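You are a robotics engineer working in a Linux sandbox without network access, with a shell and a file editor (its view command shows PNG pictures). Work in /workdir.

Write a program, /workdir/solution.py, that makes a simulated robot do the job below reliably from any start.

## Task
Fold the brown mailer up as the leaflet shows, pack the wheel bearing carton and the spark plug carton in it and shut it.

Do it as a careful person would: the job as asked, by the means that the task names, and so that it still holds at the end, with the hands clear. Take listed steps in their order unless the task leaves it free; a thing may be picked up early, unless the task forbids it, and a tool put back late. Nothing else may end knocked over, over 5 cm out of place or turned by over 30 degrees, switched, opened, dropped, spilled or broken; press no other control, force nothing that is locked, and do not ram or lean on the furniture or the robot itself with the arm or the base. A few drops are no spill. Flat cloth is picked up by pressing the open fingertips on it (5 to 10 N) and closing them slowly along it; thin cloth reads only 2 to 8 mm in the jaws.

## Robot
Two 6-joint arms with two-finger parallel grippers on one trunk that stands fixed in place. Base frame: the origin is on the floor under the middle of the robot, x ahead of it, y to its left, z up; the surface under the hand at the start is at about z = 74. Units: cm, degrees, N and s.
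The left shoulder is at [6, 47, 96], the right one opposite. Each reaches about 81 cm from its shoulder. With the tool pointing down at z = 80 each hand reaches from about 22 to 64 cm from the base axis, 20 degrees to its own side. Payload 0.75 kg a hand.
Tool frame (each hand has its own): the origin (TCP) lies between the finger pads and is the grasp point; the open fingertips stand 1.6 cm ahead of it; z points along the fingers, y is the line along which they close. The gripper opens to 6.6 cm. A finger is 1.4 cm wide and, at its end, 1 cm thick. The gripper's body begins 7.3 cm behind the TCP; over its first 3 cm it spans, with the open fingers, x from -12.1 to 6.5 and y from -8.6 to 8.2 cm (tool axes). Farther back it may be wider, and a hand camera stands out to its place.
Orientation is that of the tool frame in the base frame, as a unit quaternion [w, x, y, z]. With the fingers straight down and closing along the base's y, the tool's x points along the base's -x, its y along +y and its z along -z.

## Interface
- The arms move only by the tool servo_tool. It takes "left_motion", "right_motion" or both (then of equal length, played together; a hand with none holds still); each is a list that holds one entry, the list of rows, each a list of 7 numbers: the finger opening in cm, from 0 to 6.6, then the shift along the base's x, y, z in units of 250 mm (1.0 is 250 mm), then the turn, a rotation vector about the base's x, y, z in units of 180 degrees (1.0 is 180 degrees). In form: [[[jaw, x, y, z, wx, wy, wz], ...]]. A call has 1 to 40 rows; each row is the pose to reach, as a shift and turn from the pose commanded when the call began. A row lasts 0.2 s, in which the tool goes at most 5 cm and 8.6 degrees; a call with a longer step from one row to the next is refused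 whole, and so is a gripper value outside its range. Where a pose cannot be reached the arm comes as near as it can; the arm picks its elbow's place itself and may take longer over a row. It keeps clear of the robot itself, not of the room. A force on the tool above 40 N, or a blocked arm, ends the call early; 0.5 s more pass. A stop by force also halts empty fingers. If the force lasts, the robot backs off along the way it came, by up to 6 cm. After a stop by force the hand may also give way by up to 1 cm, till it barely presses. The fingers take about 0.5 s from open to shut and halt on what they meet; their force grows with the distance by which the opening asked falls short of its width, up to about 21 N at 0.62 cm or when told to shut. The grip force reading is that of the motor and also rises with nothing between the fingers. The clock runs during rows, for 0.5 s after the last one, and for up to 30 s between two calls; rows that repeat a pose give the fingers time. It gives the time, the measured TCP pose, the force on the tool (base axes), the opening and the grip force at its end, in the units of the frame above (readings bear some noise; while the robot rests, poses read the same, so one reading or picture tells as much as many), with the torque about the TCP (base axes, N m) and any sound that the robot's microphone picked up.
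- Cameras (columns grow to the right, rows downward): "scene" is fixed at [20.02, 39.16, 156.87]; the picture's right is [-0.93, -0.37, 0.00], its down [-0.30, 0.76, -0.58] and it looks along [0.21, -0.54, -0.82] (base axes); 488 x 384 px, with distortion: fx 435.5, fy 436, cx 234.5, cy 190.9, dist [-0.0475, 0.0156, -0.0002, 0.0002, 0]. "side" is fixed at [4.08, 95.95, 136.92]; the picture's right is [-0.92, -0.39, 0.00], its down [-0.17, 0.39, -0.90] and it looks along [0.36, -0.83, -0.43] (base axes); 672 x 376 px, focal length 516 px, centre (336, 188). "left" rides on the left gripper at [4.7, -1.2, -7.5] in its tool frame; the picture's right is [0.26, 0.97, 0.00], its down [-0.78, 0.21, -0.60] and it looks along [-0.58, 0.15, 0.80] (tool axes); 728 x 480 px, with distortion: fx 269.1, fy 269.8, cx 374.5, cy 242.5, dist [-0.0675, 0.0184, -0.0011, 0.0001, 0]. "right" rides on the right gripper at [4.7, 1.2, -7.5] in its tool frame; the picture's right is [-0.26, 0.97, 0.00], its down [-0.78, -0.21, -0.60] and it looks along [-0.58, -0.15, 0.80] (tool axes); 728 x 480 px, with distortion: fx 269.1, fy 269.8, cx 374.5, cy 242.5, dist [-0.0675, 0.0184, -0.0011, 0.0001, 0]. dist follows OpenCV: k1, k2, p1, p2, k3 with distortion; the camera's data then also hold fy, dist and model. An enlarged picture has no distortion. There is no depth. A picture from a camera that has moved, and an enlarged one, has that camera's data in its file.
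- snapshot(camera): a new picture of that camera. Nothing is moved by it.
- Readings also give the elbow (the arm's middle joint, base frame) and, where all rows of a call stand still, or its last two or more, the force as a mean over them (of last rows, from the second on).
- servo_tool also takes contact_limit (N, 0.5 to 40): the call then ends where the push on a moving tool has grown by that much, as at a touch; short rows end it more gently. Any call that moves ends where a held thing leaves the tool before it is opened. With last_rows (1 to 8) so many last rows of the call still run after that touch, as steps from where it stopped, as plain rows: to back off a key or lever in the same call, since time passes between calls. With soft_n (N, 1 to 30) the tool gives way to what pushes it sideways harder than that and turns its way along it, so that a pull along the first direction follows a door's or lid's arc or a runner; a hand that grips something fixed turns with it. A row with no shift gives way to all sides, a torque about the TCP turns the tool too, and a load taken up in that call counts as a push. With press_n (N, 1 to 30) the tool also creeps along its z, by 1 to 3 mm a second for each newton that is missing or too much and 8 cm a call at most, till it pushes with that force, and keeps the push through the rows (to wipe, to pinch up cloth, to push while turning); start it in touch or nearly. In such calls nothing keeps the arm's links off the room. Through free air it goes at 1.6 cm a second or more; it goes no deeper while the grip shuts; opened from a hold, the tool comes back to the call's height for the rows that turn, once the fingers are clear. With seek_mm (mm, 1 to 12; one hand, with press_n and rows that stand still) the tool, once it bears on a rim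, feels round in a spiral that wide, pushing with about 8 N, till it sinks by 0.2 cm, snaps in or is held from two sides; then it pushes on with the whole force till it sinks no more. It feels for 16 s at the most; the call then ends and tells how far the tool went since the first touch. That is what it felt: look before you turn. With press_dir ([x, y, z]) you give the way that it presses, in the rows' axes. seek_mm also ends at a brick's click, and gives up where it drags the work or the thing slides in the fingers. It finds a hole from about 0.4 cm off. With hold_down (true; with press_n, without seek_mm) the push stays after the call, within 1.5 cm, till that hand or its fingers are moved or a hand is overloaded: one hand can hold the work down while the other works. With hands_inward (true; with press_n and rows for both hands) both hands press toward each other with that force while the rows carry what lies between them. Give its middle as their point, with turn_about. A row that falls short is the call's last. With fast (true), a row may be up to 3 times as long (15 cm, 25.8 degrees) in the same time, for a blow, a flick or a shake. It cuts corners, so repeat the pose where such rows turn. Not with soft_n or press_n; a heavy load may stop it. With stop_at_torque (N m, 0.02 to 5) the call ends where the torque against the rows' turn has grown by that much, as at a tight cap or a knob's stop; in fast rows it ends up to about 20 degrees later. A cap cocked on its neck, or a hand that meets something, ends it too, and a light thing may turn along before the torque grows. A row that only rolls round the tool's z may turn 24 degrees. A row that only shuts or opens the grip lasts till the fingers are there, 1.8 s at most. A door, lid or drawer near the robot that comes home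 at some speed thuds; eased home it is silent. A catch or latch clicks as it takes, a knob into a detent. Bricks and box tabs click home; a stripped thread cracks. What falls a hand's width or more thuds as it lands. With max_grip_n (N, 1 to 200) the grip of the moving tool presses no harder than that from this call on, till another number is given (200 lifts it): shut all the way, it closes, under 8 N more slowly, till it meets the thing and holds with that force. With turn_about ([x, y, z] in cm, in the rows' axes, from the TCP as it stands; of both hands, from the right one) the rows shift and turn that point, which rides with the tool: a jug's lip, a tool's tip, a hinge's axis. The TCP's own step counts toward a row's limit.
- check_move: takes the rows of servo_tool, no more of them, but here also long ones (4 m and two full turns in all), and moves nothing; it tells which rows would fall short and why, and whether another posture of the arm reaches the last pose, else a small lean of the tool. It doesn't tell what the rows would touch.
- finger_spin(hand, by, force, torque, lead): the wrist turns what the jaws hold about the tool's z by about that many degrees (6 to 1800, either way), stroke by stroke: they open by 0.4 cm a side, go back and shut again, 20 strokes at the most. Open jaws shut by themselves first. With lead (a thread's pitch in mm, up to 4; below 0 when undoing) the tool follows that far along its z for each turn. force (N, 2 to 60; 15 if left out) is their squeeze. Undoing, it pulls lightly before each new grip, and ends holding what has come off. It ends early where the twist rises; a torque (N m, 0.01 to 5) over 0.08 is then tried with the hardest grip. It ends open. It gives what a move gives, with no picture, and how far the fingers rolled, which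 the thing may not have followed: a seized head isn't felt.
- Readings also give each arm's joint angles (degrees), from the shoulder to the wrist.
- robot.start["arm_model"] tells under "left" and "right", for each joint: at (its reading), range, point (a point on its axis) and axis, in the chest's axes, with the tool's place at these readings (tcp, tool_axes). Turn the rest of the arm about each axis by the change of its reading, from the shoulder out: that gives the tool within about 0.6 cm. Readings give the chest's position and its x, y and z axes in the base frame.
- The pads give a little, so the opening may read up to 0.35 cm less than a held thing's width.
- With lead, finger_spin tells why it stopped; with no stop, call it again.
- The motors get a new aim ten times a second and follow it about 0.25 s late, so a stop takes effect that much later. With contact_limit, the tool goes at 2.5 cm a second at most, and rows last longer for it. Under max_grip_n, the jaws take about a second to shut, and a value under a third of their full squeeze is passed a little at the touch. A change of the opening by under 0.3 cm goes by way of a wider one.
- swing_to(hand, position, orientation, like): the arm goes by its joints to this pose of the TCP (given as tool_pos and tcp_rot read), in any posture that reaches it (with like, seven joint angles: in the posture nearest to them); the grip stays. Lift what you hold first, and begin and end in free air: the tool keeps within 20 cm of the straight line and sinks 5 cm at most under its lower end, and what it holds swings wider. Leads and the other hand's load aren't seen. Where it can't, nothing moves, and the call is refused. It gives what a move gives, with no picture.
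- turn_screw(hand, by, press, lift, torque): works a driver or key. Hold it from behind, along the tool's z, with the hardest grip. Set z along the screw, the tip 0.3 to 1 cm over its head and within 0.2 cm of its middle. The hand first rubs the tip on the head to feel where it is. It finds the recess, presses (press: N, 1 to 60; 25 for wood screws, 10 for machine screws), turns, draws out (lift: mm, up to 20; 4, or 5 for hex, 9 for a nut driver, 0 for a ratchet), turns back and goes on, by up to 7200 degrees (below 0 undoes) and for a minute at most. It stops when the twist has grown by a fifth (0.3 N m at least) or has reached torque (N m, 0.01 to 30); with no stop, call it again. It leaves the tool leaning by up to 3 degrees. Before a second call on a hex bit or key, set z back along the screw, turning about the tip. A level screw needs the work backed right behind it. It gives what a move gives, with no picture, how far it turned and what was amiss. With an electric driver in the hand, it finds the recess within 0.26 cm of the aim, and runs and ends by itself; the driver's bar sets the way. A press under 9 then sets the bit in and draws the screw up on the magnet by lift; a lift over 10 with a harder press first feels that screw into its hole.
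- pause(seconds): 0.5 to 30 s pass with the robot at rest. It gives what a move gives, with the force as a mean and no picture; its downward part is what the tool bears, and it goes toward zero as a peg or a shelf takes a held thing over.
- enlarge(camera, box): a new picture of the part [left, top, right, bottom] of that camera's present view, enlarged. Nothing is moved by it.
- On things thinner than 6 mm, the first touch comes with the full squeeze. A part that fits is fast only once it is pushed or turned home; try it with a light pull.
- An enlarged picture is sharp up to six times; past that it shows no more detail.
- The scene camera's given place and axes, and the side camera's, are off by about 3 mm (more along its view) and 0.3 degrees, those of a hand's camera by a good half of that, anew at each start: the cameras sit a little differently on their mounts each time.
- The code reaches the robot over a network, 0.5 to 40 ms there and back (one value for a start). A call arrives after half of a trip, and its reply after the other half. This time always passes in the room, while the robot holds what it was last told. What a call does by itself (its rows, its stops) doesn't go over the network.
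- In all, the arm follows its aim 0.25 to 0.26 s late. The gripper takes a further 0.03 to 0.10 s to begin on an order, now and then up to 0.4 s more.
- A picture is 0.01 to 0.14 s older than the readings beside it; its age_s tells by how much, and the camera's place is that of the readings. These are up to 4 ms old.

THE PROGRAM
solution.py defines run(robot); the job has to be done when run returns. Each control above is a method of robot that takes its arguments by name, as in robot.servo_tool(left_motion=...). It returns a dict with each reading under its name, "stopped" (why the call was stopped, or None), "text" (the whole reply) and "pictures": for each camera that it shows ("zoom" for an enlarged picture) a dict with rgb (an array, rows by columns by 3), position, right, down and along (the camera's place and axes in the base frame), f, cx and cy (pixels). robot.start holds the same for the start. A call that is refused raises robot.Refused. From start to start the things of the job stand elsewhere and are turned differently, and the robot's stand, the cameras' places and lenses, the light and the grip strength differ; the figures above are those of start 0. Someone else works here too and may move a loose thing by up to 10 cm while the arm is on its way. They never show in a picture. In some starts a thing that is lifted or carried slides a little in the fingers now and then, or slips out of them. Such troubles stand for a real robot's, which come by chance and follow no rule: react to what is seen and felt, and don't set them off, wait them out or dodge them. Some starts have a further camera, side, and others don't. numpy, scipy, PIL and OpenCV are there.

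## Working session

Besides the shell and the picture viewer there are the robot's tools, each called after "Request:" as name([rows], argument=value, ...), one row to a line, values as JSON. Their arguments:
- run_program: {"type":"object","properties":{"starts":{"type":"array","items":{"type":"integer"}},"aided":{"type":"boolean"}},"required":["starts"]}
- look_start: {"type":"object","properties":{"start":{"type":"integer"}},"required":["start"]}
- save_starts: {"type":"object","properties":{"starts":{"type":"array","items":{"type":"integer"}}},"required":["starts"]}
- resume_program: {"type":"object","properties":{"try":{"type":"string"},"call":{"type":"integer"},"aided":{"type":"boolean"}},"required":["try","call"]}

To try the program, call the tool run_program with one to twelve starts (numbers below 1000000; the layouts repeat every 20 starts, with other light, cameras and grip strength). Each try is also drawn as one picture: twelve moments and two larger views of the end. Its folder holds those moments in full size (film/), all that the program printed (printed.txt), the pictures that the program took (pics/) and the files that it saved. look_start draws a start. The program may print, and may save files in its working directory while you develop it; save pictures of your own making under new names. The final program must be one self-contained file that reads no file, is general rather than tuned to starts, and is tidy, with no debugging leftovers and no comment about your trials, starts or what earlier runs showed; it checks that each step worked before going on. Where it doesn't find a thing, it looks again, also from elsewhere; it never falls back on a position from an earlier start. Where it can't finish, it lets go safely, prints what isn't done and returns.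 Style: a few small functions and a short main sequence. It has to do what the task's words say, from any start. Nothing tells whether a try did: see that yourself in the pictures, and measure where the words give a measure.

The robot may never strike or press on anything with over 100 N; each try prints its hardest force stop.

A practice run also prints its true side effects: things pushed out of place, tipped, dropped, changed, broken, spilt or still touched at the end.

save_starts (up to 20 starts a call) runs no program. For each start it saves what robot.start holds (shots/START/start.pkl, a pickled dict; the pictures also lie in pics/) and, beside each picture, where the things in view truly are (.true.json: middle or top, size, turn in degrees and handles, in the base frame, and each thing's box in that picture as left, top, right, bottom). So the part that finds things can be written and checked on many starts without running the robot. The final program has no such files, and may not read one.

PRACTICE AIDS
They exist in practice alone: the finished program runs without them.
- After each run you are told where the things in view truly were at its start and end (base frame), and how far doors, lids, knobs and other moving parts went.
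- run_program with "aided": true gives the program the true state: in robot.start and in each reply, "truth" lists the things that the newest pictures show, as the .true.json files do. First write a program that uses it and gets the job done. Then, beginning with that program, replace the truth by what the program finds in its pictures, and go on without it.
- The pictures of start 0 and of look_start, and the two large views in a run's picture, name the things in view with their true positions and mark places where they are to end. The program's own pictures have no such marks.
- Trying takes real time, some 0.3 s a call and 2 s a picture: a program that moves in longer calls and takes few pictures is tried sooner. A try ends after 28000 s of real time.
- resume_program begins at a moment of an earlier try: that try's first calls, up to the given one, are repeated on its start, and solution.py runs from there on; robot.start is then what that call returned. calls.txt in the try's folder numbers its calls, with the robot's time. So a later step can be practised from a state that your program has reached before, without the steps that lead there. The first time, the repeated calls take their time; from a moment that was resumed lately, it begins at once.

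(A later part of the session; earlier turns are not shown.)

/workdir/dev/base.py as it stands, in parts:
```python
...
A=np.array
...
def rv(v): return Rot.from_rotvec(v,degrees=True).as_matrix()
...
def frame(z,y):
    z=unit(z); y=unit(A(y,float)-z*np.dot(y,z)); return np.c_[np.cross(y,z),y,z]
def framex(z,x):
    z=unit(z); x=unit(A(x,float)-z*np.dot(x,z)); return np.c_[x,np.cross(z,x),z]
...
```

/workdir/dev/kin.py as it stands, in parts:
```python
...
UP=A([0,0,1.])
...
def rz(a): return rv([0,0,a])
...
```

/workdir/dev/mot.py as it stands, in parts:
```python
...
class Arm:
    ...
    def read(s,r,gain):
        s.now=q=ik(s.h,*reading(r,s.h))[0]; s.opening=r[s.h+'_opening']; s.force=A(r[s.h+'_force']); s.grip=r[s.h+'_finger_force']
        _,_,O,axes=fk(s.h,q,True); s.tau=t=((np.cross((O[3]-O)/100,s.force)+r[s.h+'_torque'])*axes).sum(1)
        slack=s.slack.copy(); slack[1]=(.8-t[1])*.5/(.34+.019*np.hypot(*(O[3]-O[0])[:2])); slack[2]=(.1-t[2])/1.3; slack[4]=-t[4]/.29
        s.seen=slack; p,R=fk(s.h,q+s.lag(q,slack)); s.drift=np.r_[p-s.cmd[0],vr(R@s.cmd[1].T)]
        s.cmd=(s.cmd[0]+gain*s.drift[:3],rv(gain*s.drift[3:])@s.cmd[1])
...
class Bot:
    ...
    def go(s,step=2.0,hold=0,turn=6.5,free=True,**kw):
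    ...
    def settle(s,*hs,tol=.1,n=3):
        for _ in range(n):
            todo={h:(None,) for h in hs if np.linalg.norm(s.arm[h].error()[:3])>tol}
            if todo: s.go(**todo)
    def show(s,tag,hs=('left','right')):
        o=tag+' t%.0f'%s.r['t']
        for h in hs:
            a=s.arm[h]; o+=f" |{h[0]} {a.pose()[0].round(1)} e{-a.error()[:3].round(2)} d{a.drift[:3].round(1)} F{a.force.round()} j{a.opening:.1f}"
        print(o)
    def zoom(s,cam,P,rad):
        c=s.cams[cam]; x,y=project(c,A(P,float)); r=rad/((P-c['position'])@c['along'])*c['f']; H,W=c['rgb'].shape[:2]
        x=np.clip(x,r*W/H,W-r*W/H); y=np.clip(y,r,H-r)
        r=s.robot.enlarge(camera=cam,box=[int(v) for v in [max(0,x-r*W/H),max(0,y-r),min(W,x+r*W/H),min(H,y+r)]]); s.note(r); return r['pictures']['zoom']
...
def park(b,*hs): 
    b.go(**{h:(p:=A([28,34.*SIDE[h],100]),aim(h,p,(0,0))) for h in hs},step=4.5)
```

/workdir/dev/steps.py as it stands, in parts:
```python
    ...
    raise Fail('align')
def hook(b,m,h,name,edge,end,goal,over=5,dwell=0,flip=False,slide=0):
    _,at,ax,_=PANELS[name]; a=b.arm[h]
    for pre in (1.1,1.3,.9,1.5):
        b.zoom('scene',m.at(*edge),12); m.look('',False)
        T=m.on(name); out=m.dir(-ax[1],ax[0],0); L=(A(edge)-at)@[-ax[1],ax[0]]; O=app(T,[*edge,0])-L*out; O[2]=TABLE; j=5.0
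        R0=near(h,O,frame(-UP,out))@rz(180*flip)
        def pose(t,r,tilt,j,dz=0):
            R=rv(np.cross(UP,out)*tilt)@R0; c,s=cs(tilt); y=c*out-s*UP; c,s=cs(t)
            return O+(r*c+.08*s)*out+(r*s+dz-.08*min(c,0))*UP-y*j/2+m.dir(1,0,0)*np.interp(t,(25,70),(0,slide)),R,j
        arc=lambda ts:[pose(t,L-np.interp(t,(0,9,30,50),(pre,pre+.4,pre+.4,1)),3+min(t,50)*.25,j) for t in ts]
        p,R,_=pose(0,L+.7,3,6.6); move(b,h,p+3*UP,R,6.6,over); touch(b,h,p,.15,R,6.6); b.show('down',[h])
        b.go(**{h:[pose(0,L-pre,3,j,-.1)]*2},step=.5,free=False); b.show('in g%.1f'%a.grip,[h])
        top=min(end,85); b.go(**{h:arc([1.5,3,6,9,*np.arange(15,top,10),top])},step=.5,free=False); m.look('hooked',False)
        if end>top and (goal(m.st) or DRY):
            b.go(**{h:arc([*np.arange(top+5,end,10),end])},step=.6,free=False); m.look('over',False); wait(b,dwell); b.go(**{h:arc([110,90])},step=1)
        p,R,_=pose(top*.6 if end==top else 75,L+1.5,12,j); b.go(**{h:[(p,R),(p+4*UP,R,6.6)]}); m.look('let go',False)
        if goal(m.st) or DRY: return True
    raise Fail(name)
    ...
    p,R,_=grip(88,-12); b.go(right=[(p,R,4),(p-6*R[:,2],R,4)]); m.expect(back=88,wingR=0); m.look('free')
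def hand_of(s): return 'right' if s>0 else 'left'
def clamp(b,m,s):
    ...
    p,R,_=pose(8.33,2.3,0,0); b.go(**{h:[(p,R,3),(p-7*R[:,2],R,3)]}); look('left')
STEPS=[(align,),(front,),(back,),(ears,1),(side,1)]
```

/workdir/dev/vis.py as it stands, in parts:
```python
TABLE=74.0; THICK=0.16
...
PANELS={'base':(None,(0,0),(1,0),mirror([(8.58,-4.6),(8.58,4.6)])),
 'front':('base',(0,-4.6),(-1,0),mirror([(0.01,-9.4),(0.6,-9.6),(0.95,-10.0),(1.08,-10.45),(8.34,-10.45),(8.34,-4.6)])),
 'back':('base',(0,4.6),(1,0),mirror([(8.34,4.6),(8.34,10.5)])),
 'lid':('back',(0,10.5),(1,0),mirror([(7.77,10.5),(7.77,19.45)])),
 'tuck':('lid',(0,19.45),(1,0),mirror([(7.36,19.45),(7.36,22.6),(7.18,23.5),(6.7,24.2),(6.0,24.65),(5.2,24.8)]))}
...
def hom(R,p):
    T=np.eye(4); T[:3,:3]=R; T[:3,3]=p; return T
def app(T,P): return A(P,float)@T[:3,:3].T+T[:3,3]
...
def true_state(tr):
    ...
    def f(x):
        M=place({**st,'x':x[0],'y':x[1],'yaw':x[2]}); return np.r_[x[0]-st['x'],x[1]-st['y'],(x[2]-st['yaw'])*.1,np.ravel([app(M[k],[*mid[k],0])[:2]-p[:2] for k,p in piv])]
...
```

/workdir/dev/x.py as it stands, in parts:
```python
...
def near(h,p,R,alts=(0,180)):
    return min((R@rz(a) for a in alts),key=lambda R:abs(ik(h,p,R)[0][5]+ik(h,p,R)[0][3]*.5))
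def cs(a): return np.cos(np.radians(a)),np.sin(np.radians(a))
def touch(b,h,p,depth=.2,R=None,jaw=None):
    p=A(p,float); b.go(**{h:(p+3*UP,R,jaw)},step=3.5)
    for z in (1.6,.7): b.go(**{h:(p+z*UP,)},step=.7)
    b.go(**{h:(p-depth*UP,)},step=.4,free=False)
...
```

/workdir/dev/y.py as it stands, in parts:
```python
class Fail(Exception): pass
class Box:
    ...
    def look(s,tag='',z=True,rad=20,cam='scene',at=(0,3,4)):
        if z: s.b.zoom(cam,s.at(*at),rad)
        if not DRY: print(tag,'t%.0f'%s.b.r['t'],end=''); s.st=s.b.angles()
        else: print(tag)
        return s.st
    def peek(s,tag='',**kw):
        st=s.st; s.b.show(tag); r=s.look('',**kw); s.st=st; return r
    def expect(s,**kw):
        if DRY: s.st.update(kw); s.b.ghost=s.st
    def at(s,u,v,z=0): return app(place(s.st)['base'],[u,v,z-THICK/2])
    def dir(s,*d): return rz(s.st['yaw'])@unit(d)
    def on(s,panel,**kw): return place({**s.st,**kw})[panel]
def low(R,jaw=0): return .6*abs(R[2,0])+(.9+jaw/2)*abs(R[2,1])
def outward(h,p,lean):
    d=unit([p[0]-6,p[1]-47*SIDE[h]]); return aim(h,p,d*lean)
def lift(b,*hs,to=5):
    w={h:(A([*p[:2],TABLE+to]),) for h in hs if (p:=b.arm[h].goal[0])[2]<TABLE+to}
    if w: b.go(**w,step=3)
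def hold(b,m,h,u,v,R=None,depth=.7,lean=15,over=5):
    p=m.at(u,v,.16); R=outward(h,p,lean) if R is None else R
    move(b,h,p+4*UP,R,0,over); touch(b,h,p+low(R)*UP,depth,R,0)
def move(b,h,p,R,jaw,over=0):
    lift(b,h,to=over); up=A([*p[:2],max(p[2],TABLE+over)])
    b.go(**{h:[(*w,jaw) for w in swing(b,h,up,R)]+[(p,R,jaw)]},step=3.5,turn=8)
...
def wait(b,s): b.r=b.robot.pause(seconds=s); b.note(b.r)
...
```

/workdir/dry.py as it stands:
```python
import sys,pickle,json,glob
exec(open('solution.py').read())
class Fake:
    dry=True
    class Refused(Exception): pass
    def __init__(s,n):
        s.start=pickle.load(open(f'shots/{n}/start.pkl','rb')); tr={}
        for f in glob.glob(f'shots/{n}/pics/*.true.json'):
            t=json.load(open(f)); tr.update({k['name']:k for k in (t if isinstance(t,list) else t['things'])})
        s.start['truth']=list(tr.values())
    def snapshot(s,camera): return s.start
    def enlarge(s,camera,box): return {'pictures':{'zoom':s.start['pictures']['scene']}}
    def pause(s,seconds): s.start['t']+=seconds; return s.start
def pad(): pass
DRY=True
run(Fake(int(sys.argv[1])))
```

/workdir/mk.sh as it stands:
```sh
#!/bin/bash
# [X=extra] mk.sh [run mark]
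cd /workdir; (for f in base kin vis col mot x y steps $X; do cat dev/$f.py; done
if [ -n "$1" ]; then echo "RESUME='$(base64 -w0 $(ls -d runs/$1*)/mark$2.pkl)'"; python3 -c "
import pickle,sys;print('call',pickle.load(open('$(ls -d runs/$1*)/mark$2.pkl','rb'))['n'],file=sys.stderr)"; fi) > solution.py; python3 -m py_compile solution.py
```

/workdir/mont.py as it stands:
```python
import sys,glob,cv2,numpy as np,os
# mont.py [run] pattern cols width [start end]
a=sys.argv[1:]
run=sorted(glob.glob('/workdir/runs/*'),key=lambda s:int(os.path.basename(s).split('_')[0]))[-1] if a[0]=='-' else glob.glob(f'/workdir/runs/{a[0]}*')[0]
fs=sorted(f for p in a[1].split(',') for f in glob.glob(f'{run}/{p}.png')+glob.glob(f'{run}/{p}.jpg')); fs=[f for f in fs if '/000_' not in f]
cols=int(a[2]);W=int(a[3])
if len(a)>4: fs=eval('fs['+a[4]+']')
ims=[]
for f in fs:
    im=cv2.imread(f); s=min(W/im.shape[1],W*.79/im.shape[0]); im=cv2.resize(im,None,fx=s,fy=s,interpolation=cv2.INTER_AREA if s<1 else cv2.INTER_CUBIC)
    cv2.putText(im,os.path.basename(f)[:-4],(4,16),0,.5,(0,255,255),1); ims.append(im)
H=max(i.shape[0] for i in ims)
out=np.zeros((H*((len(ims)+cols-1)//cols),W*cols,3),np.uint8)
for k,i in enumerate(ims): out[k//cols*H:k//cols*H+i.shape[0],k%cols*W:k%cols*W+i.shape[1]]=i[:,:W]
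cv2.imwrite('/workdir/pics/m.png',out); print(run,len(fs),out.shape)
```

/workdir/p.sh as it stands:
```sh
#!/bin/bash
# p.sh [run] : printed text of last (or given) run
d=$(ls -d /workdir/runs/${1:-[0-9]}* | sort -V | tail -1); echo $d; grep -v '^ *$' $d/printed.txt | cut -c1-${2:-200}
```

View /workdir/pics/m.png

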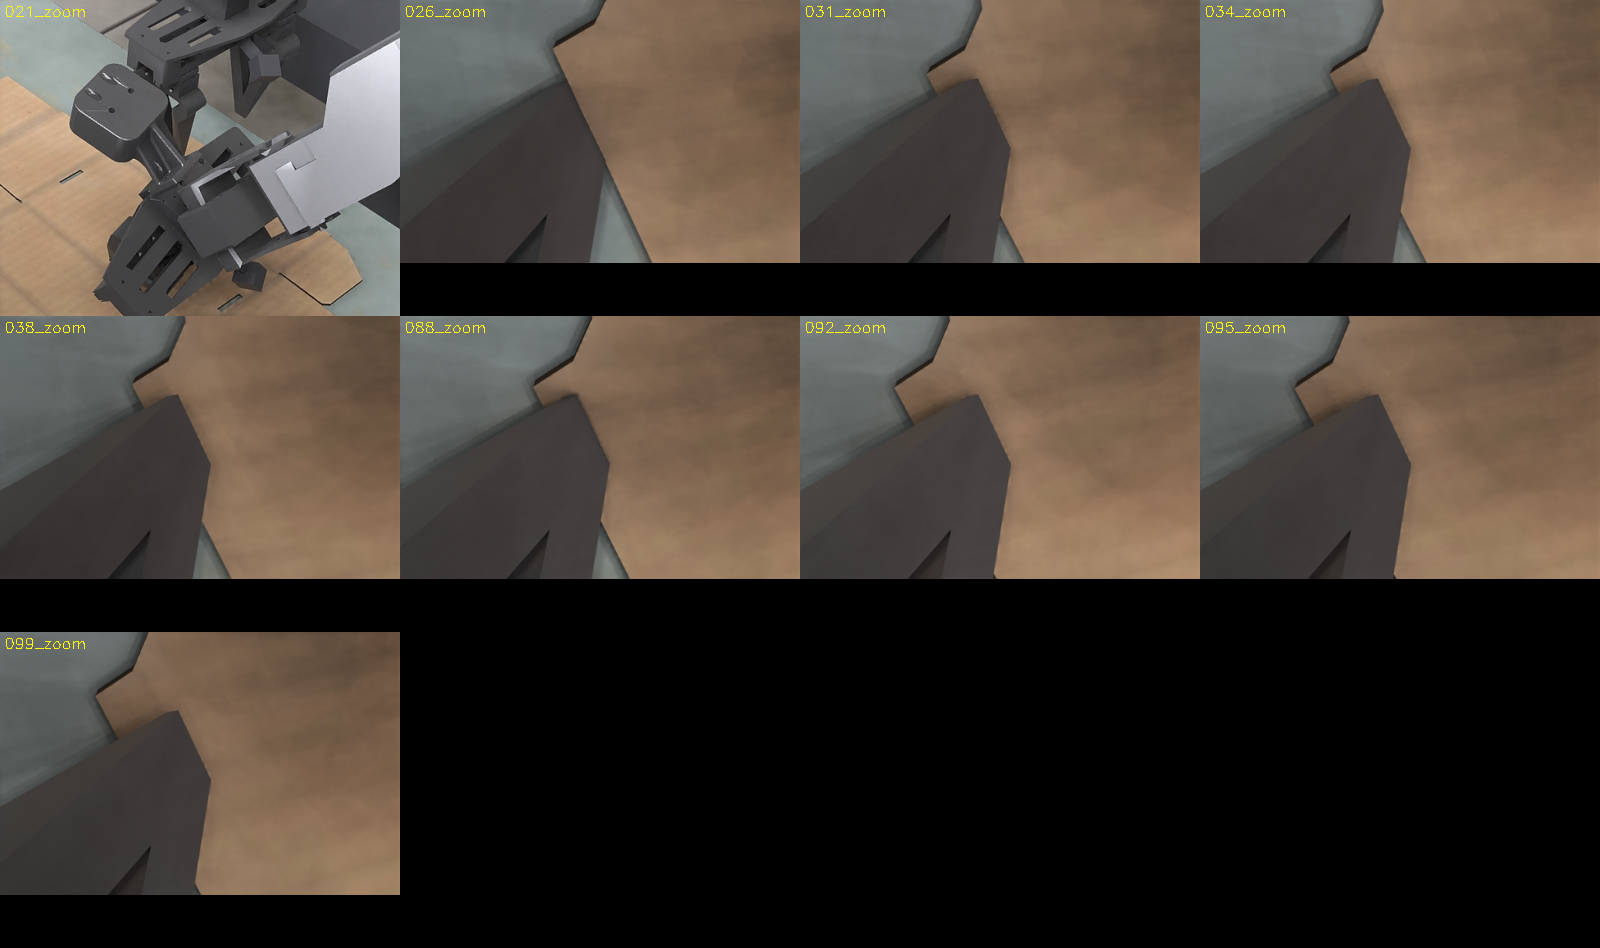

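```bash
cd /workdir && cat > dev/t1.py <<'EOF'
def prime(b,m,name,u,v,depth,step,lean=5):
    h='right'; p=m.at(u,v,.16); R=outward(h,p,lean); p=p+low(R)*UP
    b.go(right=(p+1.5*UP,R,0)); b.go(right=(p+.5*UP,),step=.7); b.go(right=(p-depth*UP,),step=.5,free=False); f=b.arm[h].force; s1=true_state(b.truth)
    b.go(right=(p+1.5*UP,),step=step); s2=true_state(b.truth)
    print(f'{name} {u},{v} d{depth} s{step} F{f.round()} {s1[name]:.1f} -> {s2[name]:.1f}',{k:round(v,1) for k,v in s2.items() if k in PANELS and abs(v)>.25})
def exp(b,m):
    park(b,'left'); p=m.at(5,-4,4); move(b,'right',p,outward('right',p,5),0,4); m.look(at=(3,-5,0),rad=12)
    for v,d,s in ((-2.5,1.5,.5),(-3.6,1.5,.5),(-4.6,1.5,.5),(-5.6,1.5,.5),(-4.6,1.5,3),(-3.6,1.5,3)): prime(b,m,'front',0,v,d,s)
    prime(b,m,'front',7,-4.6,1.5,3)
    m.look(at=(8,14,0),rad=12)
    for u,d,s in ((5.5,1.5,.5),(6.8,1.5,.5),(7.8,1.5,.5),(8.8,1.5,.5),(7.8,1.5,3),(6.8,1.5,3)): prime(b,m,'wingR',u,15,d,s,12)
STEPS=[(align,),(exp,)]
EOF
X=t1 ./mk.sh 028 0;  python3 dry.py 18 | grep '!!\|Error'
```

```text
call 6
```

Request:
resume_program(try="028_start18", call=6, aided=true)

```text
start 18: the program ran to its end; ended at 84 s after 56 calls; force stops 0; side effects: none; picture: runs/032_start18/film.png
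truly, at the start (base frame, cm): brown mailer middle [33.3, -0.6, 74.1], turned -94.0 degrees; wheel bearing carton middle [47.2, -22.3, 74.8], turned 144.0 degrees; brown mailer inside top [33.7, -0.6, 74.2], turned -94.0 degrees; spark plug carton middle [37.2, -27.0, 75.0], turned 60.0 degrees; brown mailer back wall middle [40.8, -1.1, 74.1], turned to -0.0 degrees (shut 90.0, open 0.0); brown mailer left outer wall middle [34.0, 10.9, 74.1], turned to -0.0 degrees (shut 90.0, open 0.0); brown mailer left back ear middle [41.3, 9.2, 74.1], turned to 0.0 degrees (shut 90.0, open 0.0); brown mailer right inner wall middle [32.1, -18.4, 74.1], turned to -0.0 degrees (shut 90.0, open 0.0); brown mailer front wall middle [25.8, -0.1, 74.1], turned to 0.0 degrees (shut 90.0, open 0.0); brown mailer left wall top middle [34.2, 14.1, 74.1], turned to -0.0 degrees (shut 90.0, open 0.0); brown mailer left front ear middle [26.6, 10.2, 74.1], turned to -0.0 degrees (shut 90.0, open 0.0); brown mailer right wall top middle [32.3, -15.3, 74.1], turned to -0.0 degrees (shut 90.0, open 0.0); brown mailer right lid wing middle [47.6, -11.5, 74.1], turned to 0.0 degrees (shut 90.0, open 0.0); brown mailer left inner wall middle [34.4, 17.2, 74.1], turned to -0.0 degrees (shut 90.0, open 0.0); brown mailer lid middle [48.2, -1.6, 74.1], turned to -0.0 degrees (shut 90.0, open 0.0); brown mailer right back ear middle [39.9, -11.4, 74.1], turned to 0.0 degrees (shut 90.0, open 0.0)
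truly, at the end (base frame, cm): brown mailer middle [39.1, 3.3, 74.1], turned -90.0 degrees; wheel bearing carton middle [47.2, -22.3, 74.8], turned 144.0 degrees; brown mailer inside top [39.5, 3.3, 74.2], turned -90.0 degrees; spark plug carton middle [37.2, -27.0, 75.0], turned 60.0 degrees; brown mailer right lid wing middle [54.1, -6.7, 74.1], turned to 0.0 degrees (shut 90.0, open 0.0); brown mailer right back ear middle [46.4, -7.0, 74.1], turned to 0.1 degrees (shut 90.0, open 0.0); brown mailer lid middle [54.1, 3.2, 74.1], turned to 0.0 degrees (shut 90.0, open 0.0); brown mailer back wall middle [46.7, 3.3, 74.1], turned to -0.0 degrees (shut 90.0, open 0.0); brown mailer tuck flap middle [61.2, 3.2, 74.1], turned to 0.2 degrees (shut 90.0, open 0.0); brown mailer right outer wall middle [39.0, -8.2, 74.1], turned to 0.0 degrees (shut 90.0, open 0.0); brown mailer right wall top middle [39.0, -11.4, 74.1], turned to 0.8 degrees (shut 90.0, open 0.0); brown mailer right inner wall middle [39.0, -14.5, 74.2], turned to -0.0 degrees (shut 90.0, open 0.0); brown mailer left lid wing middle [54.2, 13.2, 74.1], turned to 0.1 degrees (shut 90.0, open 0.0); brown mailer left back ear middle [46.6, 13.6, 74.1], turned to 0.0 degrees (shut 90.0, open 0.0); brown mailer right front ear middle [31.7, -6.9, 74.1], turned to 0.0 degrees (shut 90.0, open 0.0); brown mailer front wall middle [31.6, 3.4, 74.1], turned to 0.0 degrees (shut 90.0, open 0.0)
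truly, parts that move: brown mailer back wall turns from 90 (shut) to 0 (open) degrees: -0 at the start, -0.1 to -0 on the way, -0 at the end; brown mailer left outer wall turns from 90 (shut) to 0 (open) degrees: -0 at the start, -0 to 0.1 on the way, 0 at the end; brown mailer left back ear turns from 90 (shut) to 0 (open) degrees: 0 at the start, 0 to 0 on the way, 0 at the end; brown mailer right inner wall turns from 90 (shut) to 0 (open) degrees: -0 at the start, -0 to -0 on the way, -0 at the end; brown mailer front wall turns from 90 (shut) to 0 (open) degrees: 0 at the start, 0 to 0.2 on the way, 0 at the end; brown mailer left wall top turns from 90 (shut) to 0 (open) degrees: -0 at the start, -0 to 1 on the way, 0.8 at the end; brown mailer left front ear turns from 90 (shut) to 0 (open) degrees: -0 at the start, -0 to 0.1 on the way, 0.1 at the end; brown mailer right wall top turns from 90 (shut) to 0 (open) degrees: -0 at the start, -0 to 1 on the way, 0.8 at the end
pL': 0.8}
wingR 6.8,15 d1.5 s3 F[-6. -4. 11.] 0.0 -> 0.0 {'topR': 0.8, 'topL': 0.8}
MARK 1 call 62
```

```bash
cd /workdir; ./p.sh "" 250 | sed "s/'//g; s/: /=/g"
```

```text
/workdir/runs/032_start18
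===== exp []
 t14    {topR=1.0, topL=1.1, x=36.2, y=-0.2, yaw=-90.8}
front 0,-2.5 d1.5 s0.5 F[-12. -17.  17.] 0.2 -> 0.2 {topR=1.0, topL=1.0}
front 0,-3.6 d1.5 s0.5 F[-11. -17.  19.] 0.1 -> 0.1 {topR=0.9, topL=0.9}
front 0,-4.6 d1.5 s0.5 F[-10. -17.  18.] 0.1 -> 0.0 {topR=0.9, topL=0.9}
front 0,-5.6 d1.5 s0.5 F[-10. -16.  21.] 0.1 -> -0.0 {topR=0.9, topL=0.9}
front 0,-4.6 d1.5 s3 F[-10. -17.  18.] 0.1 -> 0.0 {topR=0.9, topL=0.9}
front 0,-3.6 d1.5 s3 F[-10. -16.  18.] 0.0 -> -0.0 {topR=0.9, topL=0.8}
front 7,-4.6 d1.5 s3 F[ -9. -17.  23.] 0.1 -> 0.0 {topR=0.9, topL=0.8}
 t51    {topR=0.9, topL=0.8, x=37.7, y=1.9, yaw=-90.7}
   !! {rJ2=0.8}
REACH right [41.58 68.18 36.02  2.15 65.25  0.6 ] 59.15303335251781
wingR 5.5,15 d1.5 s0.5 F[-16. -15.  12.] 0.1 -> 0.1 {topR=0.9, topL=0.8}
wingR 6.8,15 d1.5 s0.5 F[-19. -17.  15.] 0.1 -> 0.0 {topR=0.9, topL=0.8}
wingR 7.8,15 d1.5 s0.5 F[-18. -16.  15.] 0.0 -> 0.0 {topR=0.9, topL=0.8}
wingR 8.8,15 d1.5 s0.5 F[-17. -16.  16.] -0.0 -> -0.0 {topR=0.9, topL=0.8}
wingR 7.8,15 d1.5 s3 F[-20. -16.  16.] -0.0 -> 0.0 {topR=0.9, topL=0.8}
wingR 6.8,15 d1.5 s3 F[-6. -4. 11.] 0.0 -> 0.0 {topR=0.8, topL=0.8}
MARK 1 call 62
```

```bash
cd /workdir && python3 - <<'EOF'
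s=open('dev/steps.py').read()
a=s.index('def hook('); e=s.index('def hand_of(')
s=s[:a]+'''def hook(b,m,h,name,edge,end,goal,over=5):
    _,at,ax,_=PANELS[name]; a=b.arm[h]
    for pre in (.9,1.1,.8,1.3,1):
        b.zoom('scene',m.at(*edge),12); m.look('',False)
        T=m.on(name); out=m.dir(-ax[1],ax[0],0); L=(A(edge)-at)@[-ax[1],ax[0]]; O=app(T,[*edge,0])-L*out; O[2]=TABLE; j=5.0
        R0=near(h,O,frame(-UP,out))
        def pose(t,r,tilt,j,dz=0):
            R=rv(np.cross(UP,out)*tilt)@R0; c,s=cs(tilt); y=c*out-s*UP; c,s=cs(t)
            return O+(r*c+.08*s)*out+(r*s+dz)*UP-y*j/2,R,j
        arc=lambda ts:[pose(t,L-pre,3+min(t,50)*.25,j) for t in ts]
        p,R,_=pose(0,L+.7,3,6.6); move(b,h,p+3*UP,R,6.6,over); touch(b,h,p,.15,R,6.6)
        b.go(**{h:[pose(0,L-pre,3,j,-.15)]*2},step=.5,free=False); b.show('in g%.1f'%a.grip,[h])
        b.go(**{h:arc([2,5,9,*np.arange(15,end,10),end])},step=.5,free=False); m.look('hooked',False)
        p,R,_=pose(end*.6,L+1.5,12,j); b.go(**{h:[(p,R),(p+4*UP,R,6.6)]}); m.look('let go',False)
        if goal(m.st) or DRY: return True
    raise Fail(name)
def wing_grip(m,back,w,d=0,j=.2,tip=0):
    c,s=cs(np.interp(back+tip,(10,100),(0,26))); Q=rv(m.dir(1,0,0)*tip); O=m.at(0,-4.6)
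    T=hom(Q,O-Q@O)@m.on('wingR',back=back,wingR=w,lid=0); z=T[:3,:3]@[-c,-s,0]
    return app(T,[10.2,15.3,0])-z*d,framex(z,T[:3,:3]@[0,1,0]),j
def fork(b,m):
    m.look(at=(5,11,3),rad=14); p,R,_=wing_grip(m,0,45,5); move(b,'right',p,R,3,10)
    b.go(right=wing_grip(m,0,45,0,3),step=1); b.settle('right'); b.go(right=wing_grip(m,0,45),free=False)
def wing(b,m):
    hold(b,m,'left',-7,15.5,depth=1,over=5,lean=24)
    hook(b,m,'right','wingR',(12.82,15.8),85,lambda st:st['wingR']>25); m.expect(wingR=40)
def prime(b,m):
    hold(b,m,'left',1,-6,depth=.9); fork(b,m)
    b.go(right=[wing_grip(m,0,45,tip=t) for t in range(5,51,5)],free=False); m.peek('tipped',at=(0,0,4),rad=16)
    b.go(right=[wing_grip(m,0,45,tip=t) for t in (40,30,20)],free=False)
    b.go(right=[wing_grip(m,0,45,0,3,20),wing_grip(m,0,45,5,3,20)]); lift(b,'left'); m.expect(front=12); m.look('primed',at=(0,0,4),rad=16)
    if m.st['front']<3: raise Fail('prime')
def front(b,m):
    hold(b,m,'left',-2,4,framex(m.dir(.75,0,-1),m.dir(-1,-.2,0)),depth=.7); m.look('held',at=(3,-5,2),rad=12)
    h='right'; out=m.dir(0,-1,0); R0=near(h,m.at(3,-8),frame(-UP,out))@rz(180); L=5.85
    def pose(t,r,j=5,z=None):
        tilt=np.interp(t,(0,50),(8,16)); c,s=cs(tilt); y=c*out-s*UP; c,s=cs(t)
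        return m.at(np.interp(t,(25,70),(4,6.5)),-4.6)+(r*c+.08*s)*out+(r*s-.08*min(c,0) if z is None else z)*UP-y*j/2,rv(np.cross(UP,out)*tilt)@R0,j
    p,R,_=pose(0,L+.9,6.6,.3); move(b,h,p+3*UP,R,6.6,8); b.go(right=(p,),step=.7)
    b.go(right=pose(0,L-.6,5.4,.3),step=.5,free=False); m.peek('in',z=False)
    arc=lambda ts:[pose(t,L-1) for t in ts]
    b.go(right=arc([10,15,*range(20,91,10)]),step=.5,free=False)
    if m.peek('90',z=False)['front']<60 and not DRY: raise Fail('front')
    b.go(right=arc([100,110,120,130,135]),step=.6,free=False); m.peek('135',z=False); wait(b,25); b.go(right=arc([110,90]),step=1)
    p,R,_=pose(75,L+1.5); b.go(right=[(p,R),(p+4*UP,R,6.6),(m.at(14,0,14),)]); m.expect(front=88); m.look('front')
def back(b,m):
    hold(b,m,'left',-1.5,-.5,framex(m.dir(.2,.3,-1),m.dir(.4,1,0)),over=10); fork(b,m)
    way=lambda t,j=.2:wing_grip(m,t,np.interp(t,(0,30,140),(45,45,-12)),j=j)
    m.expect(back=95,wingR=15); b.go(right=[way(t) for t in range(5,101,5)],free=False)
    if m.peek('100',at=(3,3,5),rad=16)['back']<80: raise Fail('back')
    b.go(right=way(100,0),free=False)
    p=b.arm['left'].goal[0]; b.go(left=[(p+m.dir(-.2,-.2,1)*7,),(m.at(-24,-5,12),)]); b.ghost=None
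    b.go(right=[way(t,0) for t in range(105,136,5)],free=False); m.peek('top',at=(3,3,5),rad=16)
    wait(b,25)
    b.go(right=[wing_grip(m,t,-12,j=0) for t in (130,120,110,100,88)],free=False); m.peek('back',z=False)
    p,R,_=wing_grip(m,88,-12); b.go(right=[(p,R,4),(p-6*R[:,2],R,4)]); m.expect(back=88,wingR=0); m.look('free')
'''+s[e:]
s=s.replace("STEPS=[(align,),(front,)","STEPS=[(align,),(wing,),(prime,),(front,)")
open('dev/steps.py','w').write(s)
EOF
./mk.sh 028 0; python3 dry.py 18 | cut -c1-100 | grep '!!\|REACH\|====\|Error\|line'
```

```text
===== wing []
===== prime []
===== front []
   !! {'rplat': 0.8}
===== back []
   !! {'llid': 0.8}
===== ears [1]
   !! {'rJ7': 0.7, 'rJ5': 0.6}
===== side [1]call 6
```

Request:
resume_program(try="028_start18", call=6, aided=true)

```text
start 18: the program ran to its end; ended at 108 s after 64 calls; force stops 0; side effects: mailer is still touched; mailer front is still touched; picture: runs/033_start18/film.png
truly, at the start (base frame, cm): brown mailer middle [33.3, -0.6, 74.1], turned -94.0 degrees; wheel bearing carton middle [47.2, -22.3, 74.8], turned 144.0 degrees; brown mailer inside top [33.7, -0.6, 74.2], turned -94.0 degrees; spark plug carton middle [37.2, -27.0, 75.0], turned 60.0 degrees; brown mailer back wall middle [40.8, -1.1, 74.1], turned to -0.0 degrees (shut 90.0, open 0.0); brown mailer left outer wall middle [34.0, 10.9, 74.1], turned to -0.0 degrees (shut 90.0, open 0.0); brown mailer left back ear middle [41.3, 9.2, 74.1], turned to 0.0 degrees (shut 90.0, open 0.0); brown mailer right inner wall middle [32.1, -18.4, 74.1], turned to -0.0 degrees (shut 90.0, open 0.0); brown mailer front wall middle [25.8, -0.1, 74.1], turned to 0.0 degrees (shut 90.0, open 0.0); brown mailer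 left wall top middle [34.2, 14.1, 74.1], turned to -0.0 degrees (shut 90.0, open 0.0); brown mailer left front ear middle [26.6, 10.2, 74.1], turned to -0.0 degrees (shut 90.0, open 0.0); brown mailer right wall top middle [32.3, -15.3, 74.1], turned to -0.0 degrees (shut 90.0, open 0.0); brown mailer right lid wing middle [47.6, -11.5, 74.1], turned to 0.0 degrees (shut 90.0, open 0.0); brown mailer left inner wall middle [34.4, 17.2, 74.1], turned to -0.0 degrees (shut 90.0, open 0.0); brown mailer lid middle [48.2, -1.6, 74.1], turned to -0.0 degrees (shut 90.0, open 0.0); brown mailer right back ear middle [39.9, -11.4, 74.1], turned to 0.0 degrees (shut 90.0, open 0.0)
truly, at the end (base frame, cm): brown mailer middle [37.8, -1.6, 74.6], turned -82.0 degrees; wheel bearing carton middle [47.2, -22.3, 74.8], turned 144.0 degrees; brown mailer inside top [38.2, -1.6, 74.6], turned -82.0 degrees; spark plug carton middle [37.2, -27.0, 75.0], turned 60.0 degrees; brown mailer back wall middle [45.3, -0.6, 74.1], turned to 6.0 degrees (shut 90.0, open 0.0); brown mailer right front ear middle [33.6, -12.7, 77.6], turned to 0.1 degrees (shut 90.0, open 0.0); brown mailer front wall middle [32.1, -2.5, 77.7], turned to 58.5 degrees (shut 90.0, open 0.0); brown mailer left back ear middle [43.6, 9.6, 74.1], turned to 0.5 degrees (shut 90.0, open 0.0); brown mailer left outer wall middle [36.2, 9.8, 74.6], turned to 0.1 degrees (shut 90.0, open 0.0); brown mailer right outer wall middle [39.5, -13.1, 74.6], turned to 0.1 degrees (shut 90.0, open 0.0); brown mailer lid middle [52.6, 0.5, 74.1], turned to 0.0 degrees (shut 90.0, open 0.0); brown mailer left front ear middle [30.7, 7.8, 77.6], turned to 0.3 degrees (shut 90.0, open 0.0); brown mailer right wall top middle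 [39.9, -16.2, 74.6], turned to 0.8 degrees (shut 90.0, open 0.0); brown mailer left wall top middle [35.7, 12.9, 74.6], turned to 0.9 degrees (shut 90.0, open 0.0); brown mailer left lid wing middle [51.3, 10.3, 74.1], turned to 0.3 degrees (shut 90.0, open 0.0); brown mailer right back ear middle [46.6, -10.8, 74.1], turned to 0.1 degrees (shut 90.0, open 0.0)
truly, parts that move: brown mailer back wall turns from 90 (shut) to 0 (open) degrees: -0 at the start, -0.4 to 6 on the way, 6 at the end; brown mailer left outer wall turns from 90 (shut) to 0 (open) degrees: -0 at the start, -0 to 0.5 on the way, 0.1 at the end; brown mailer left back ear turns from 90 (shut) to 0 (open) degrees: 0 at the start, 0 to 0.5 on the way, 0.5 at the end; brown mailer right inner wall turns from 90 (shut) to 0 (open) degrees: -0 at the start, -0 to -0 on the way, -0 at the end; brown mailer front wall turns from 90 (shut) to 0 (open) degrees: 0 at the start, 0 to 58.5 on the way, 58.5 at the end; brown mailer left wall top turns from 90 (shut) to 0 (open) degrees: -0 at the start, -0 to 1 on the way, 0.9 at the end; brown mailer left front ear turns from 90 (shut) to 0 (open) degrees: -0 at the start, -0 to 0.3 on the way, 0.3 at the end; brown mailer right wall top turns from 90 (shut) to 0 (open) degrees: -0 at the start, -0 to 1 on the way, 0.8 at the end
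k': 6.0, 'topR': 0.8, 'wingR': 36.5, 'topL': 0.9, 'x': 37.8, 'y': -1.6, 'yaw': -81.9}
FAILED front
```

```bash
cd /workdir; sed -i 's/| cut -c1-${2:-200}/| sed "s,\x27,,g; s,: ,=,g; s, d\\[[^]]*\\],,g; s,  *, ,g; s,\\[ ,[,g" | cut -c1-${2:-260}/' p.sh; ./p.sh; python3 mont.py - 'pics/*' 4 400
```

```text
/workdir/runs/033_start18
===== wing []
 t19 {topR=1.0, topL=1.0, x=36.4, y=-0.4, yaw=-91.3}
in g1.2 t28 |r [52.1 -10.5 74.1] e[0.12 -0.3 0.15] F[-23. -20. 6.] j5.0
hooked t33 {topR=1.0, topL=1.0, x=36.6, y=-0.4, yaw=-91.5}
let go t34 {topR=1.0, topL=1.0, x=36.6, y=-0.4, yaw=-91.6}
 t34 {topR=1.0, topL=1.0, x=36.6, y=-0.4, yaw=-91.6}
in g2.5 t42 |r [52.2 -10.9 73.9] e[0.11 -0.8 -0.04] F[-26. -22. 5.] j5.1
hooked t46 {topR=1.0, wingR=1.3, topL=1.0, x=36.7, y=-0.5, yaw=-91.3}
let go t48 {topR=1.0, wingR=1.3, topL=1.0, x=36.7, y=-0.5, yaw=-91.3}
 t48 {topR=1.0, wingR=1.3, topL=1.0, x=36.7, y=-0.5, yaw=-91.3}
in g2.2 t55 |r [52.3 -10.9 74. ] e[0.08 -0.46 -0.01] F[-26. -21. 5.] j5.1
hooked t60 {topR=1.0, wingR=77.9, topL=1.0, x=36.8, y=-0.7, yaw=-90.5}
let go t61 {topR=0.9, wingR=36.8, topL=1.0, x=36.8, y=-0.7, yaw=-90.5}
MARK 1 call 40
===== prime []
 t70 {topR=0.9, wingR=36.7, topL=1.0, x=36.7, y=-0.9, yaw=-89.7}
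tipped t84 |l [31.2 -2.2 74.3] e[0.39 -0.56 0.86] F[-2. 6. 10.] j0.0 |r [43.8 -10.4 90.1] e[0.14 -0.09 -0.35] F[12. 6. -7.] j0.3
 t84 {front=46.8, back=5.2, lid=-1.3, topR=0.9, wingR=47.3, topL=1.0, x=35.5, y=-1.0, yaw=-89.5}
primed t89 {front=14.5, topR=0.8, wingR=36.5, topL=0.9, x=36.8, y=-0.9, yaw=-89.7}
MARK 2 call 60
===== front []
held t96 {front=14.5, topR=0.8, wingR=36.5, topL=0.9, x=36.9, y=-1.0, yaw=-89.9}
in t102 |l [41. 0.7 74.6] e[0.18 -0.4 0.7 ] F[-6. 5. 8.] j0.0 |r [29.6 -5. 74.6] e[-0.11 0.03 -0.12] F[-8. -13. 3.] j5.3
 t102 {front=14.7, topR=0.8, wingR=36.5, topL=0.9, x=37.0, y=-1.1, yaw=-89.8}
90 t108 |l [41.3 0.7 74.7] e[0.5 -0.39 0.73] F[-2. 2. 6.] j0.0 |r [34.3 -7.5 79.4] e[-0.36 0.04 -0.16] F[-11. -13. 2.] j5.0
 t108 {front=58.5, back=6.0, topR=0.8, wingR=36.5, topL=0.9, x=37.8, y=-1.6, yaw=-81.9}
FAILED front
/workdir/runs/033_start18 8 (632, 1600, 3)
```

```bash
cd /workdir && python3 - <<'EOF'
s=open('dev/steps.py').read()
a=s.index('def front('); e=s.index('def back(')
s=s[:a]+'''def front(b,m):
    hold(b,m,'left',0,1,framex(m.dir(.75,0,-1),m.dir(-1,-.4,0)),depth=1.1); m.look('held',at=(3,-5,2),rad=12)
    h='right'; out=m.dir(0,-1,0); L=5.85; O=m.at(4.2,-4.6,.08)
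    def tool(tilt,lean): return rv(np.cross(UP,out)*tilt)@rv(out*lean)@framex(-UP,m.dir(-1,0,0))
    def pose(t,r,j=4,z=None):
        tilt=np.interp(t,(0,50),(8,18)); c,s=cs(tilt); y=c*out-s*UP; c,s=cs(t)
        return O+(r*c+.08*s)*out+(r*s if z is None else z)*UP-y*j/2,tool(tilt,np.interp(t,(10,60),(0,15))),j
    def pinch(t,j=0): c,s=cs(t); return O+3.4*(c*out+s*UP),tool(90-t,15),j
    p,R,_=pose(0,L+.9,6,.3); move(b,h,p+3*UP,R,6,8); b.go(right=(p,),step=.7)
    b.go(right=pose(0,L-.6,5,.3),step=.5,free=False)
    b.go(right=[pose(t,L-1.2,5 if t<25 else 4 if t<35 else 3) for t in (10,15,20,30,40,50,60,68)],step=.5,free=False)
    if m.peek('68',z=False)['front']<40 and not DRY: raise Fail('front')
    b.go(right=[pinch(72,1.5),pinch(72),pinch(72)],step=.7,free=False); m.peek('pinched g%.1f'%b.arm[h].grip,z=False)
    p=b.arm['left'].goal[0]; b.go(left=[(p+m.dir(-.5,0,1)*3,),(m.at(-18,0,10),)])
    b.go(right=[pinch(t) for t in (80,90,100,110,120,130,135)],step=.8,free=False); m.peek('135',z=False); wait(b,25); b.go(right=[pinch(t) for t in(120,105,88)],step=1,free=False)
    p,R,_=pinch(88); b.go(right=[(p,R,3),(p-5*R[:,2],R,3)]); m.expect(front=88); m.look('front')
'''+s[e:]
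open('dev/steps.py','w').write(s)
EOF
./mk.sh 033 2; python3 dry.py 18 | cut -c1-100 | grep '!!\|REACH\|====\|Error\|line'
```

```text
===== front []
   !! {'hands': 0.2}
   !! {'hands': 0.0, 'rJ7': 0.8}
   !! {'hands': -0.4, 'rJ7': 0.9}
   !! {'hands': -1.0}
   !! {'rD': -7.7, 'rJ6hi': -0.3, 'rJ2': -6.5}
   !! {'rD': -5.4, 'rJ6hi': 0.5, 'rJ2': -5.9}
===== back []
   !! {'hands': -3.5}
   !! {'hands': -3.4}
   !! {'hands': -3.4}
   !! {'hands': -3.3}
   !! {'hands': -3.8}
   !! {'hands': -3.5}
   !! {'hands': -3.4}
   !! {'llid': 0.8}
===== ears [1]
===== side [1]call 60
```

```bash
cd /workdir && sed -i "s/@rv(out\*lean)@framex/@rv(-out*lean)@framex/; s/b.go(right=\[(p,R,3),(p-5\*R\[:,2\],R,3)\]); m.expect(front=88)/b.go(right=[(p,R,3),(p-5*R[:,2],R,3),(m.at(18,0,10),)]); m.expect(front=88)/; s/return O+3.4\*(c\*out+s\*UP),tool(90-t,15),j/return O+3.4*(c*out+s*UP),tool(90-t,np.interp(t,(90,130),(15,25))),j/" dev/steps.py; ./mk.sh 033 2; python3 dry.py 18 | cut -c1-100 | grep '!!\|REACH\|====\|Error\|line'; python3 -c "
import pickle;s=pickle.load(open('shots/18/start.pkl','rb'));print([j['range'] for j in s['arm_model']['right']['joints']] if 'joints' in s['arm_model']['right'] else s['arm_model']['right'].keys())"
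```

```text
===== front []
   !! {'hands': 0.2}
   !! {'hands': 0.0}
===== back []
   !! {'llid': 0.8}
===== ears [1]
===== side [1]
dict_keys(['at', 'range', 'point', 'axis', 'slides', 'tcp', 'tool_axes'])call 60
```

```bash
cd /workdir && sed -i "s/hold(b,m,'left',0,1,framex(m.dir(.75,0,-1),m.dir(-1,-.4,0)),depth=1.1)/hold(b,m,'left',-.5,1,framex(m.dir(.85,0,-1),m.dir(-1,-.1,0)),depth=1.1)/" dev/steps.py; ./mk.sh 033 2; python3 dry.py 18 | cut -c1-100 | grep '!!\|REACH\|====\|Error\|line'; python3 -c "
import pickle;s=pickle.load(open('shots/18/start.pkl','rb'));print(s['arm_model']['right']['range'])"
```

```text
===== front []
===== back []
   !! {'llid': 0.8}
===== ears [1]
===== side [1]
[[-175.0, 175.0], [-104.0, 70.0], [0.0, 0.0], [2.0, 178.0], [-175.0, 175.0], [-105.0, 126.0], [-175.0, 175.0]]call 60
```

Request:
resume_program(try="033_start18", call=60, aided=true)

```text
start 18: the program ran to its end; ended at 340 s after 99 calls; force stops 0; side effects: mailer front is still touched; picture: runs/034_start18/film.png
truly, at the start (base frame, cm): brown mailer middle [33.3, -0.6, 74.1], turned -94.0 degrees; wheel bearing carton middle [47.2, -22.3, 74.8], turned 144.0 degrees; brown mailer inside top [33.7, -0.6, 74.2], turned -94.0 degrees; spark plug carton middle [37.2, -27.0, 75.0], turned 60.0 degrees; brown mailer back wall middle [40.8, -1.1, 74.1], turned to -0.0 degrees (shut 90.0, open 0.0); brown mailer left outer wall middle [34.0, 10.9, 74.1], turned to -0.0 degrees (shut 90.0, open 0.0); brown mailer left back ear middle [41.3, 9.2, 74.1], turned to 0.0 degrees (shut 90.0, open 0.0); brown mailer right inner wall middle [32.1, -18.4, 74.1], turned to -0.0 degrees (shut 90.0, open 0.0); brown mailer front wall middle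 [25.8, -0.1, 74.1], turned to 0.0 degrees (shut 90.0, open 0.0); brown mailer left wall top middle [34.2, 14.1, 74.1], turned to -0.0 degrees (shut 90.0, open 0.0); brown mailer left front ear middle [26.6, 10.2, 74.1], turned to -0.0 degrees (shut 90.0, open 0.0); brown mailer right wall top middle [32.3, -15.3, 74.1], turned to -0.0 degrees (shut 90.0, open 0.0); brown mailer right lid wing middle [47.6, -11.5, 74.1], turned to 0.0 degrees (shut 90.0, open 0.0); brown mailer left inner wall middle [34.4, 17.2, 74.1], turned to -0.0 degrees (shut 90.0, open 0.0); brown mailer lid middle [48.2, -1.6, 74.1], turned to -0.0 degrees (shut 90.0, open 0.0); brown mailer right back ear middle [39.9, -11.4, 74.1], turned to 0.0 degrees (shut 90.0, open 0.0)
truly, at the end (base frame, cm): brown mailer middle [36.0, -2.6, 74.1], turned -74.0 degrees; wheel bearing carton middle [47.8, -22.5, 74.8], turned 139.0 degrees; brown mailer inside top [36.4, -2.5, 74.2], turned -74.0 degrees; spark plug carton middle [39.7, -22.2, 75.3], turned 41.0 degrees; brown mailer left front ear middle [28.7, 6.1, 76.9], turned to 0.2 degrees (shut 90.0, open 0.0); brown mailer front wall middle [31.6, -3.9, 77.0], turned to 90.5 degrees (shut 90.0, open 0.0); brown mailer left outer wall middle [32.8, 8.5, 74.1], turned to 0.1 degrees (shut 90.0, open 0.0); brown mailer left back ear middle [38.2, 8.8, 76.8], turned to -0.0 degrees (shut 90.0, open 0.0); brown mailer back wall middle [41.2, -1.1, 77.0], turned to 74.4 degrees (shut 90.0, open 0.0); brown mailer left wall top middle [31.9, 11.6, 74.1], turned to 0.4 degrees (shut 90.0, open 0.0); brown mailer right lid wing middle [45.8, -10.1, 84.2], turned to 3.7 degrees (shut 90.0, open 0.0); brown mailer right inner wall middle [40.9, -19.7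, 74.1], turned to 0.1 degrees (shut 90.0, open 0.0); brown mailer right wall top middle [40.1, -16.7, 74.1], turned to -0.2 degrees (shut 90.0, open 0.0); brown mailer right front ear middle [35.9, -11.8, 76.8], turned to 74.7 degrees (shut 90.0, open 0.0); brown mailer left lid wing middle [40.4, 9.0, 84.1], turned to -1.2 degrees (shut 90.0, open 0.0); brown mailer lid middle [43.1, -0.5, 84.1], turned to -0.9 degrees (shut 90.0, open 0.0)
truly, parts that move: brown mailer back wall turns from 90 (shut) to 0 (open) degrees: -0 at the start, -0.4 to 134.8 on the way, 74.4 at the end; brown mailer left outer wall turns from 90 (shut) to 0 (open) degrees: -0 at the start, -0 to 2.4 on the way, 0.1 at the end; brown mailer left back ear turns from 90 (shut) to 0 (open) degrees: 0 at the start, 0 to 2 on the way, -0 at the end; brown mailer right inner wall turns from 90 (shut) to 0 (open) degrees: -0 at the start, -1.2 to 0.9 on the way, 0.1 at the end; brown mailer front wall turns from 90 (shut) to 0 (open) degrees: 0 at the start, 0 to 135.3 on the way, 90.5 at the end; brown mailer left wall top turns from 90 (shut) to 0 (open) degrees: -0 at the start, -0 to 1 on the way, 0.4 at the end; brown mailer left front ear turns from 90 (shut) to 0 (open) degrees: -0 at the start, -0 to 0.2 on the way, 0.2 at the end; brown mailer right wall top turns from 90 (shut) to 0 (open) degrees: -0 at the start, -0.9 to 1.1 on the way, -0.2 at the end
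4.7, 'bearR': 74.3, 'wingR': 3.7, 'wingL': -1.2, 'x': 36.0, 'y': -2.6, 'yaw': -74.0}
FAILED innerR
```

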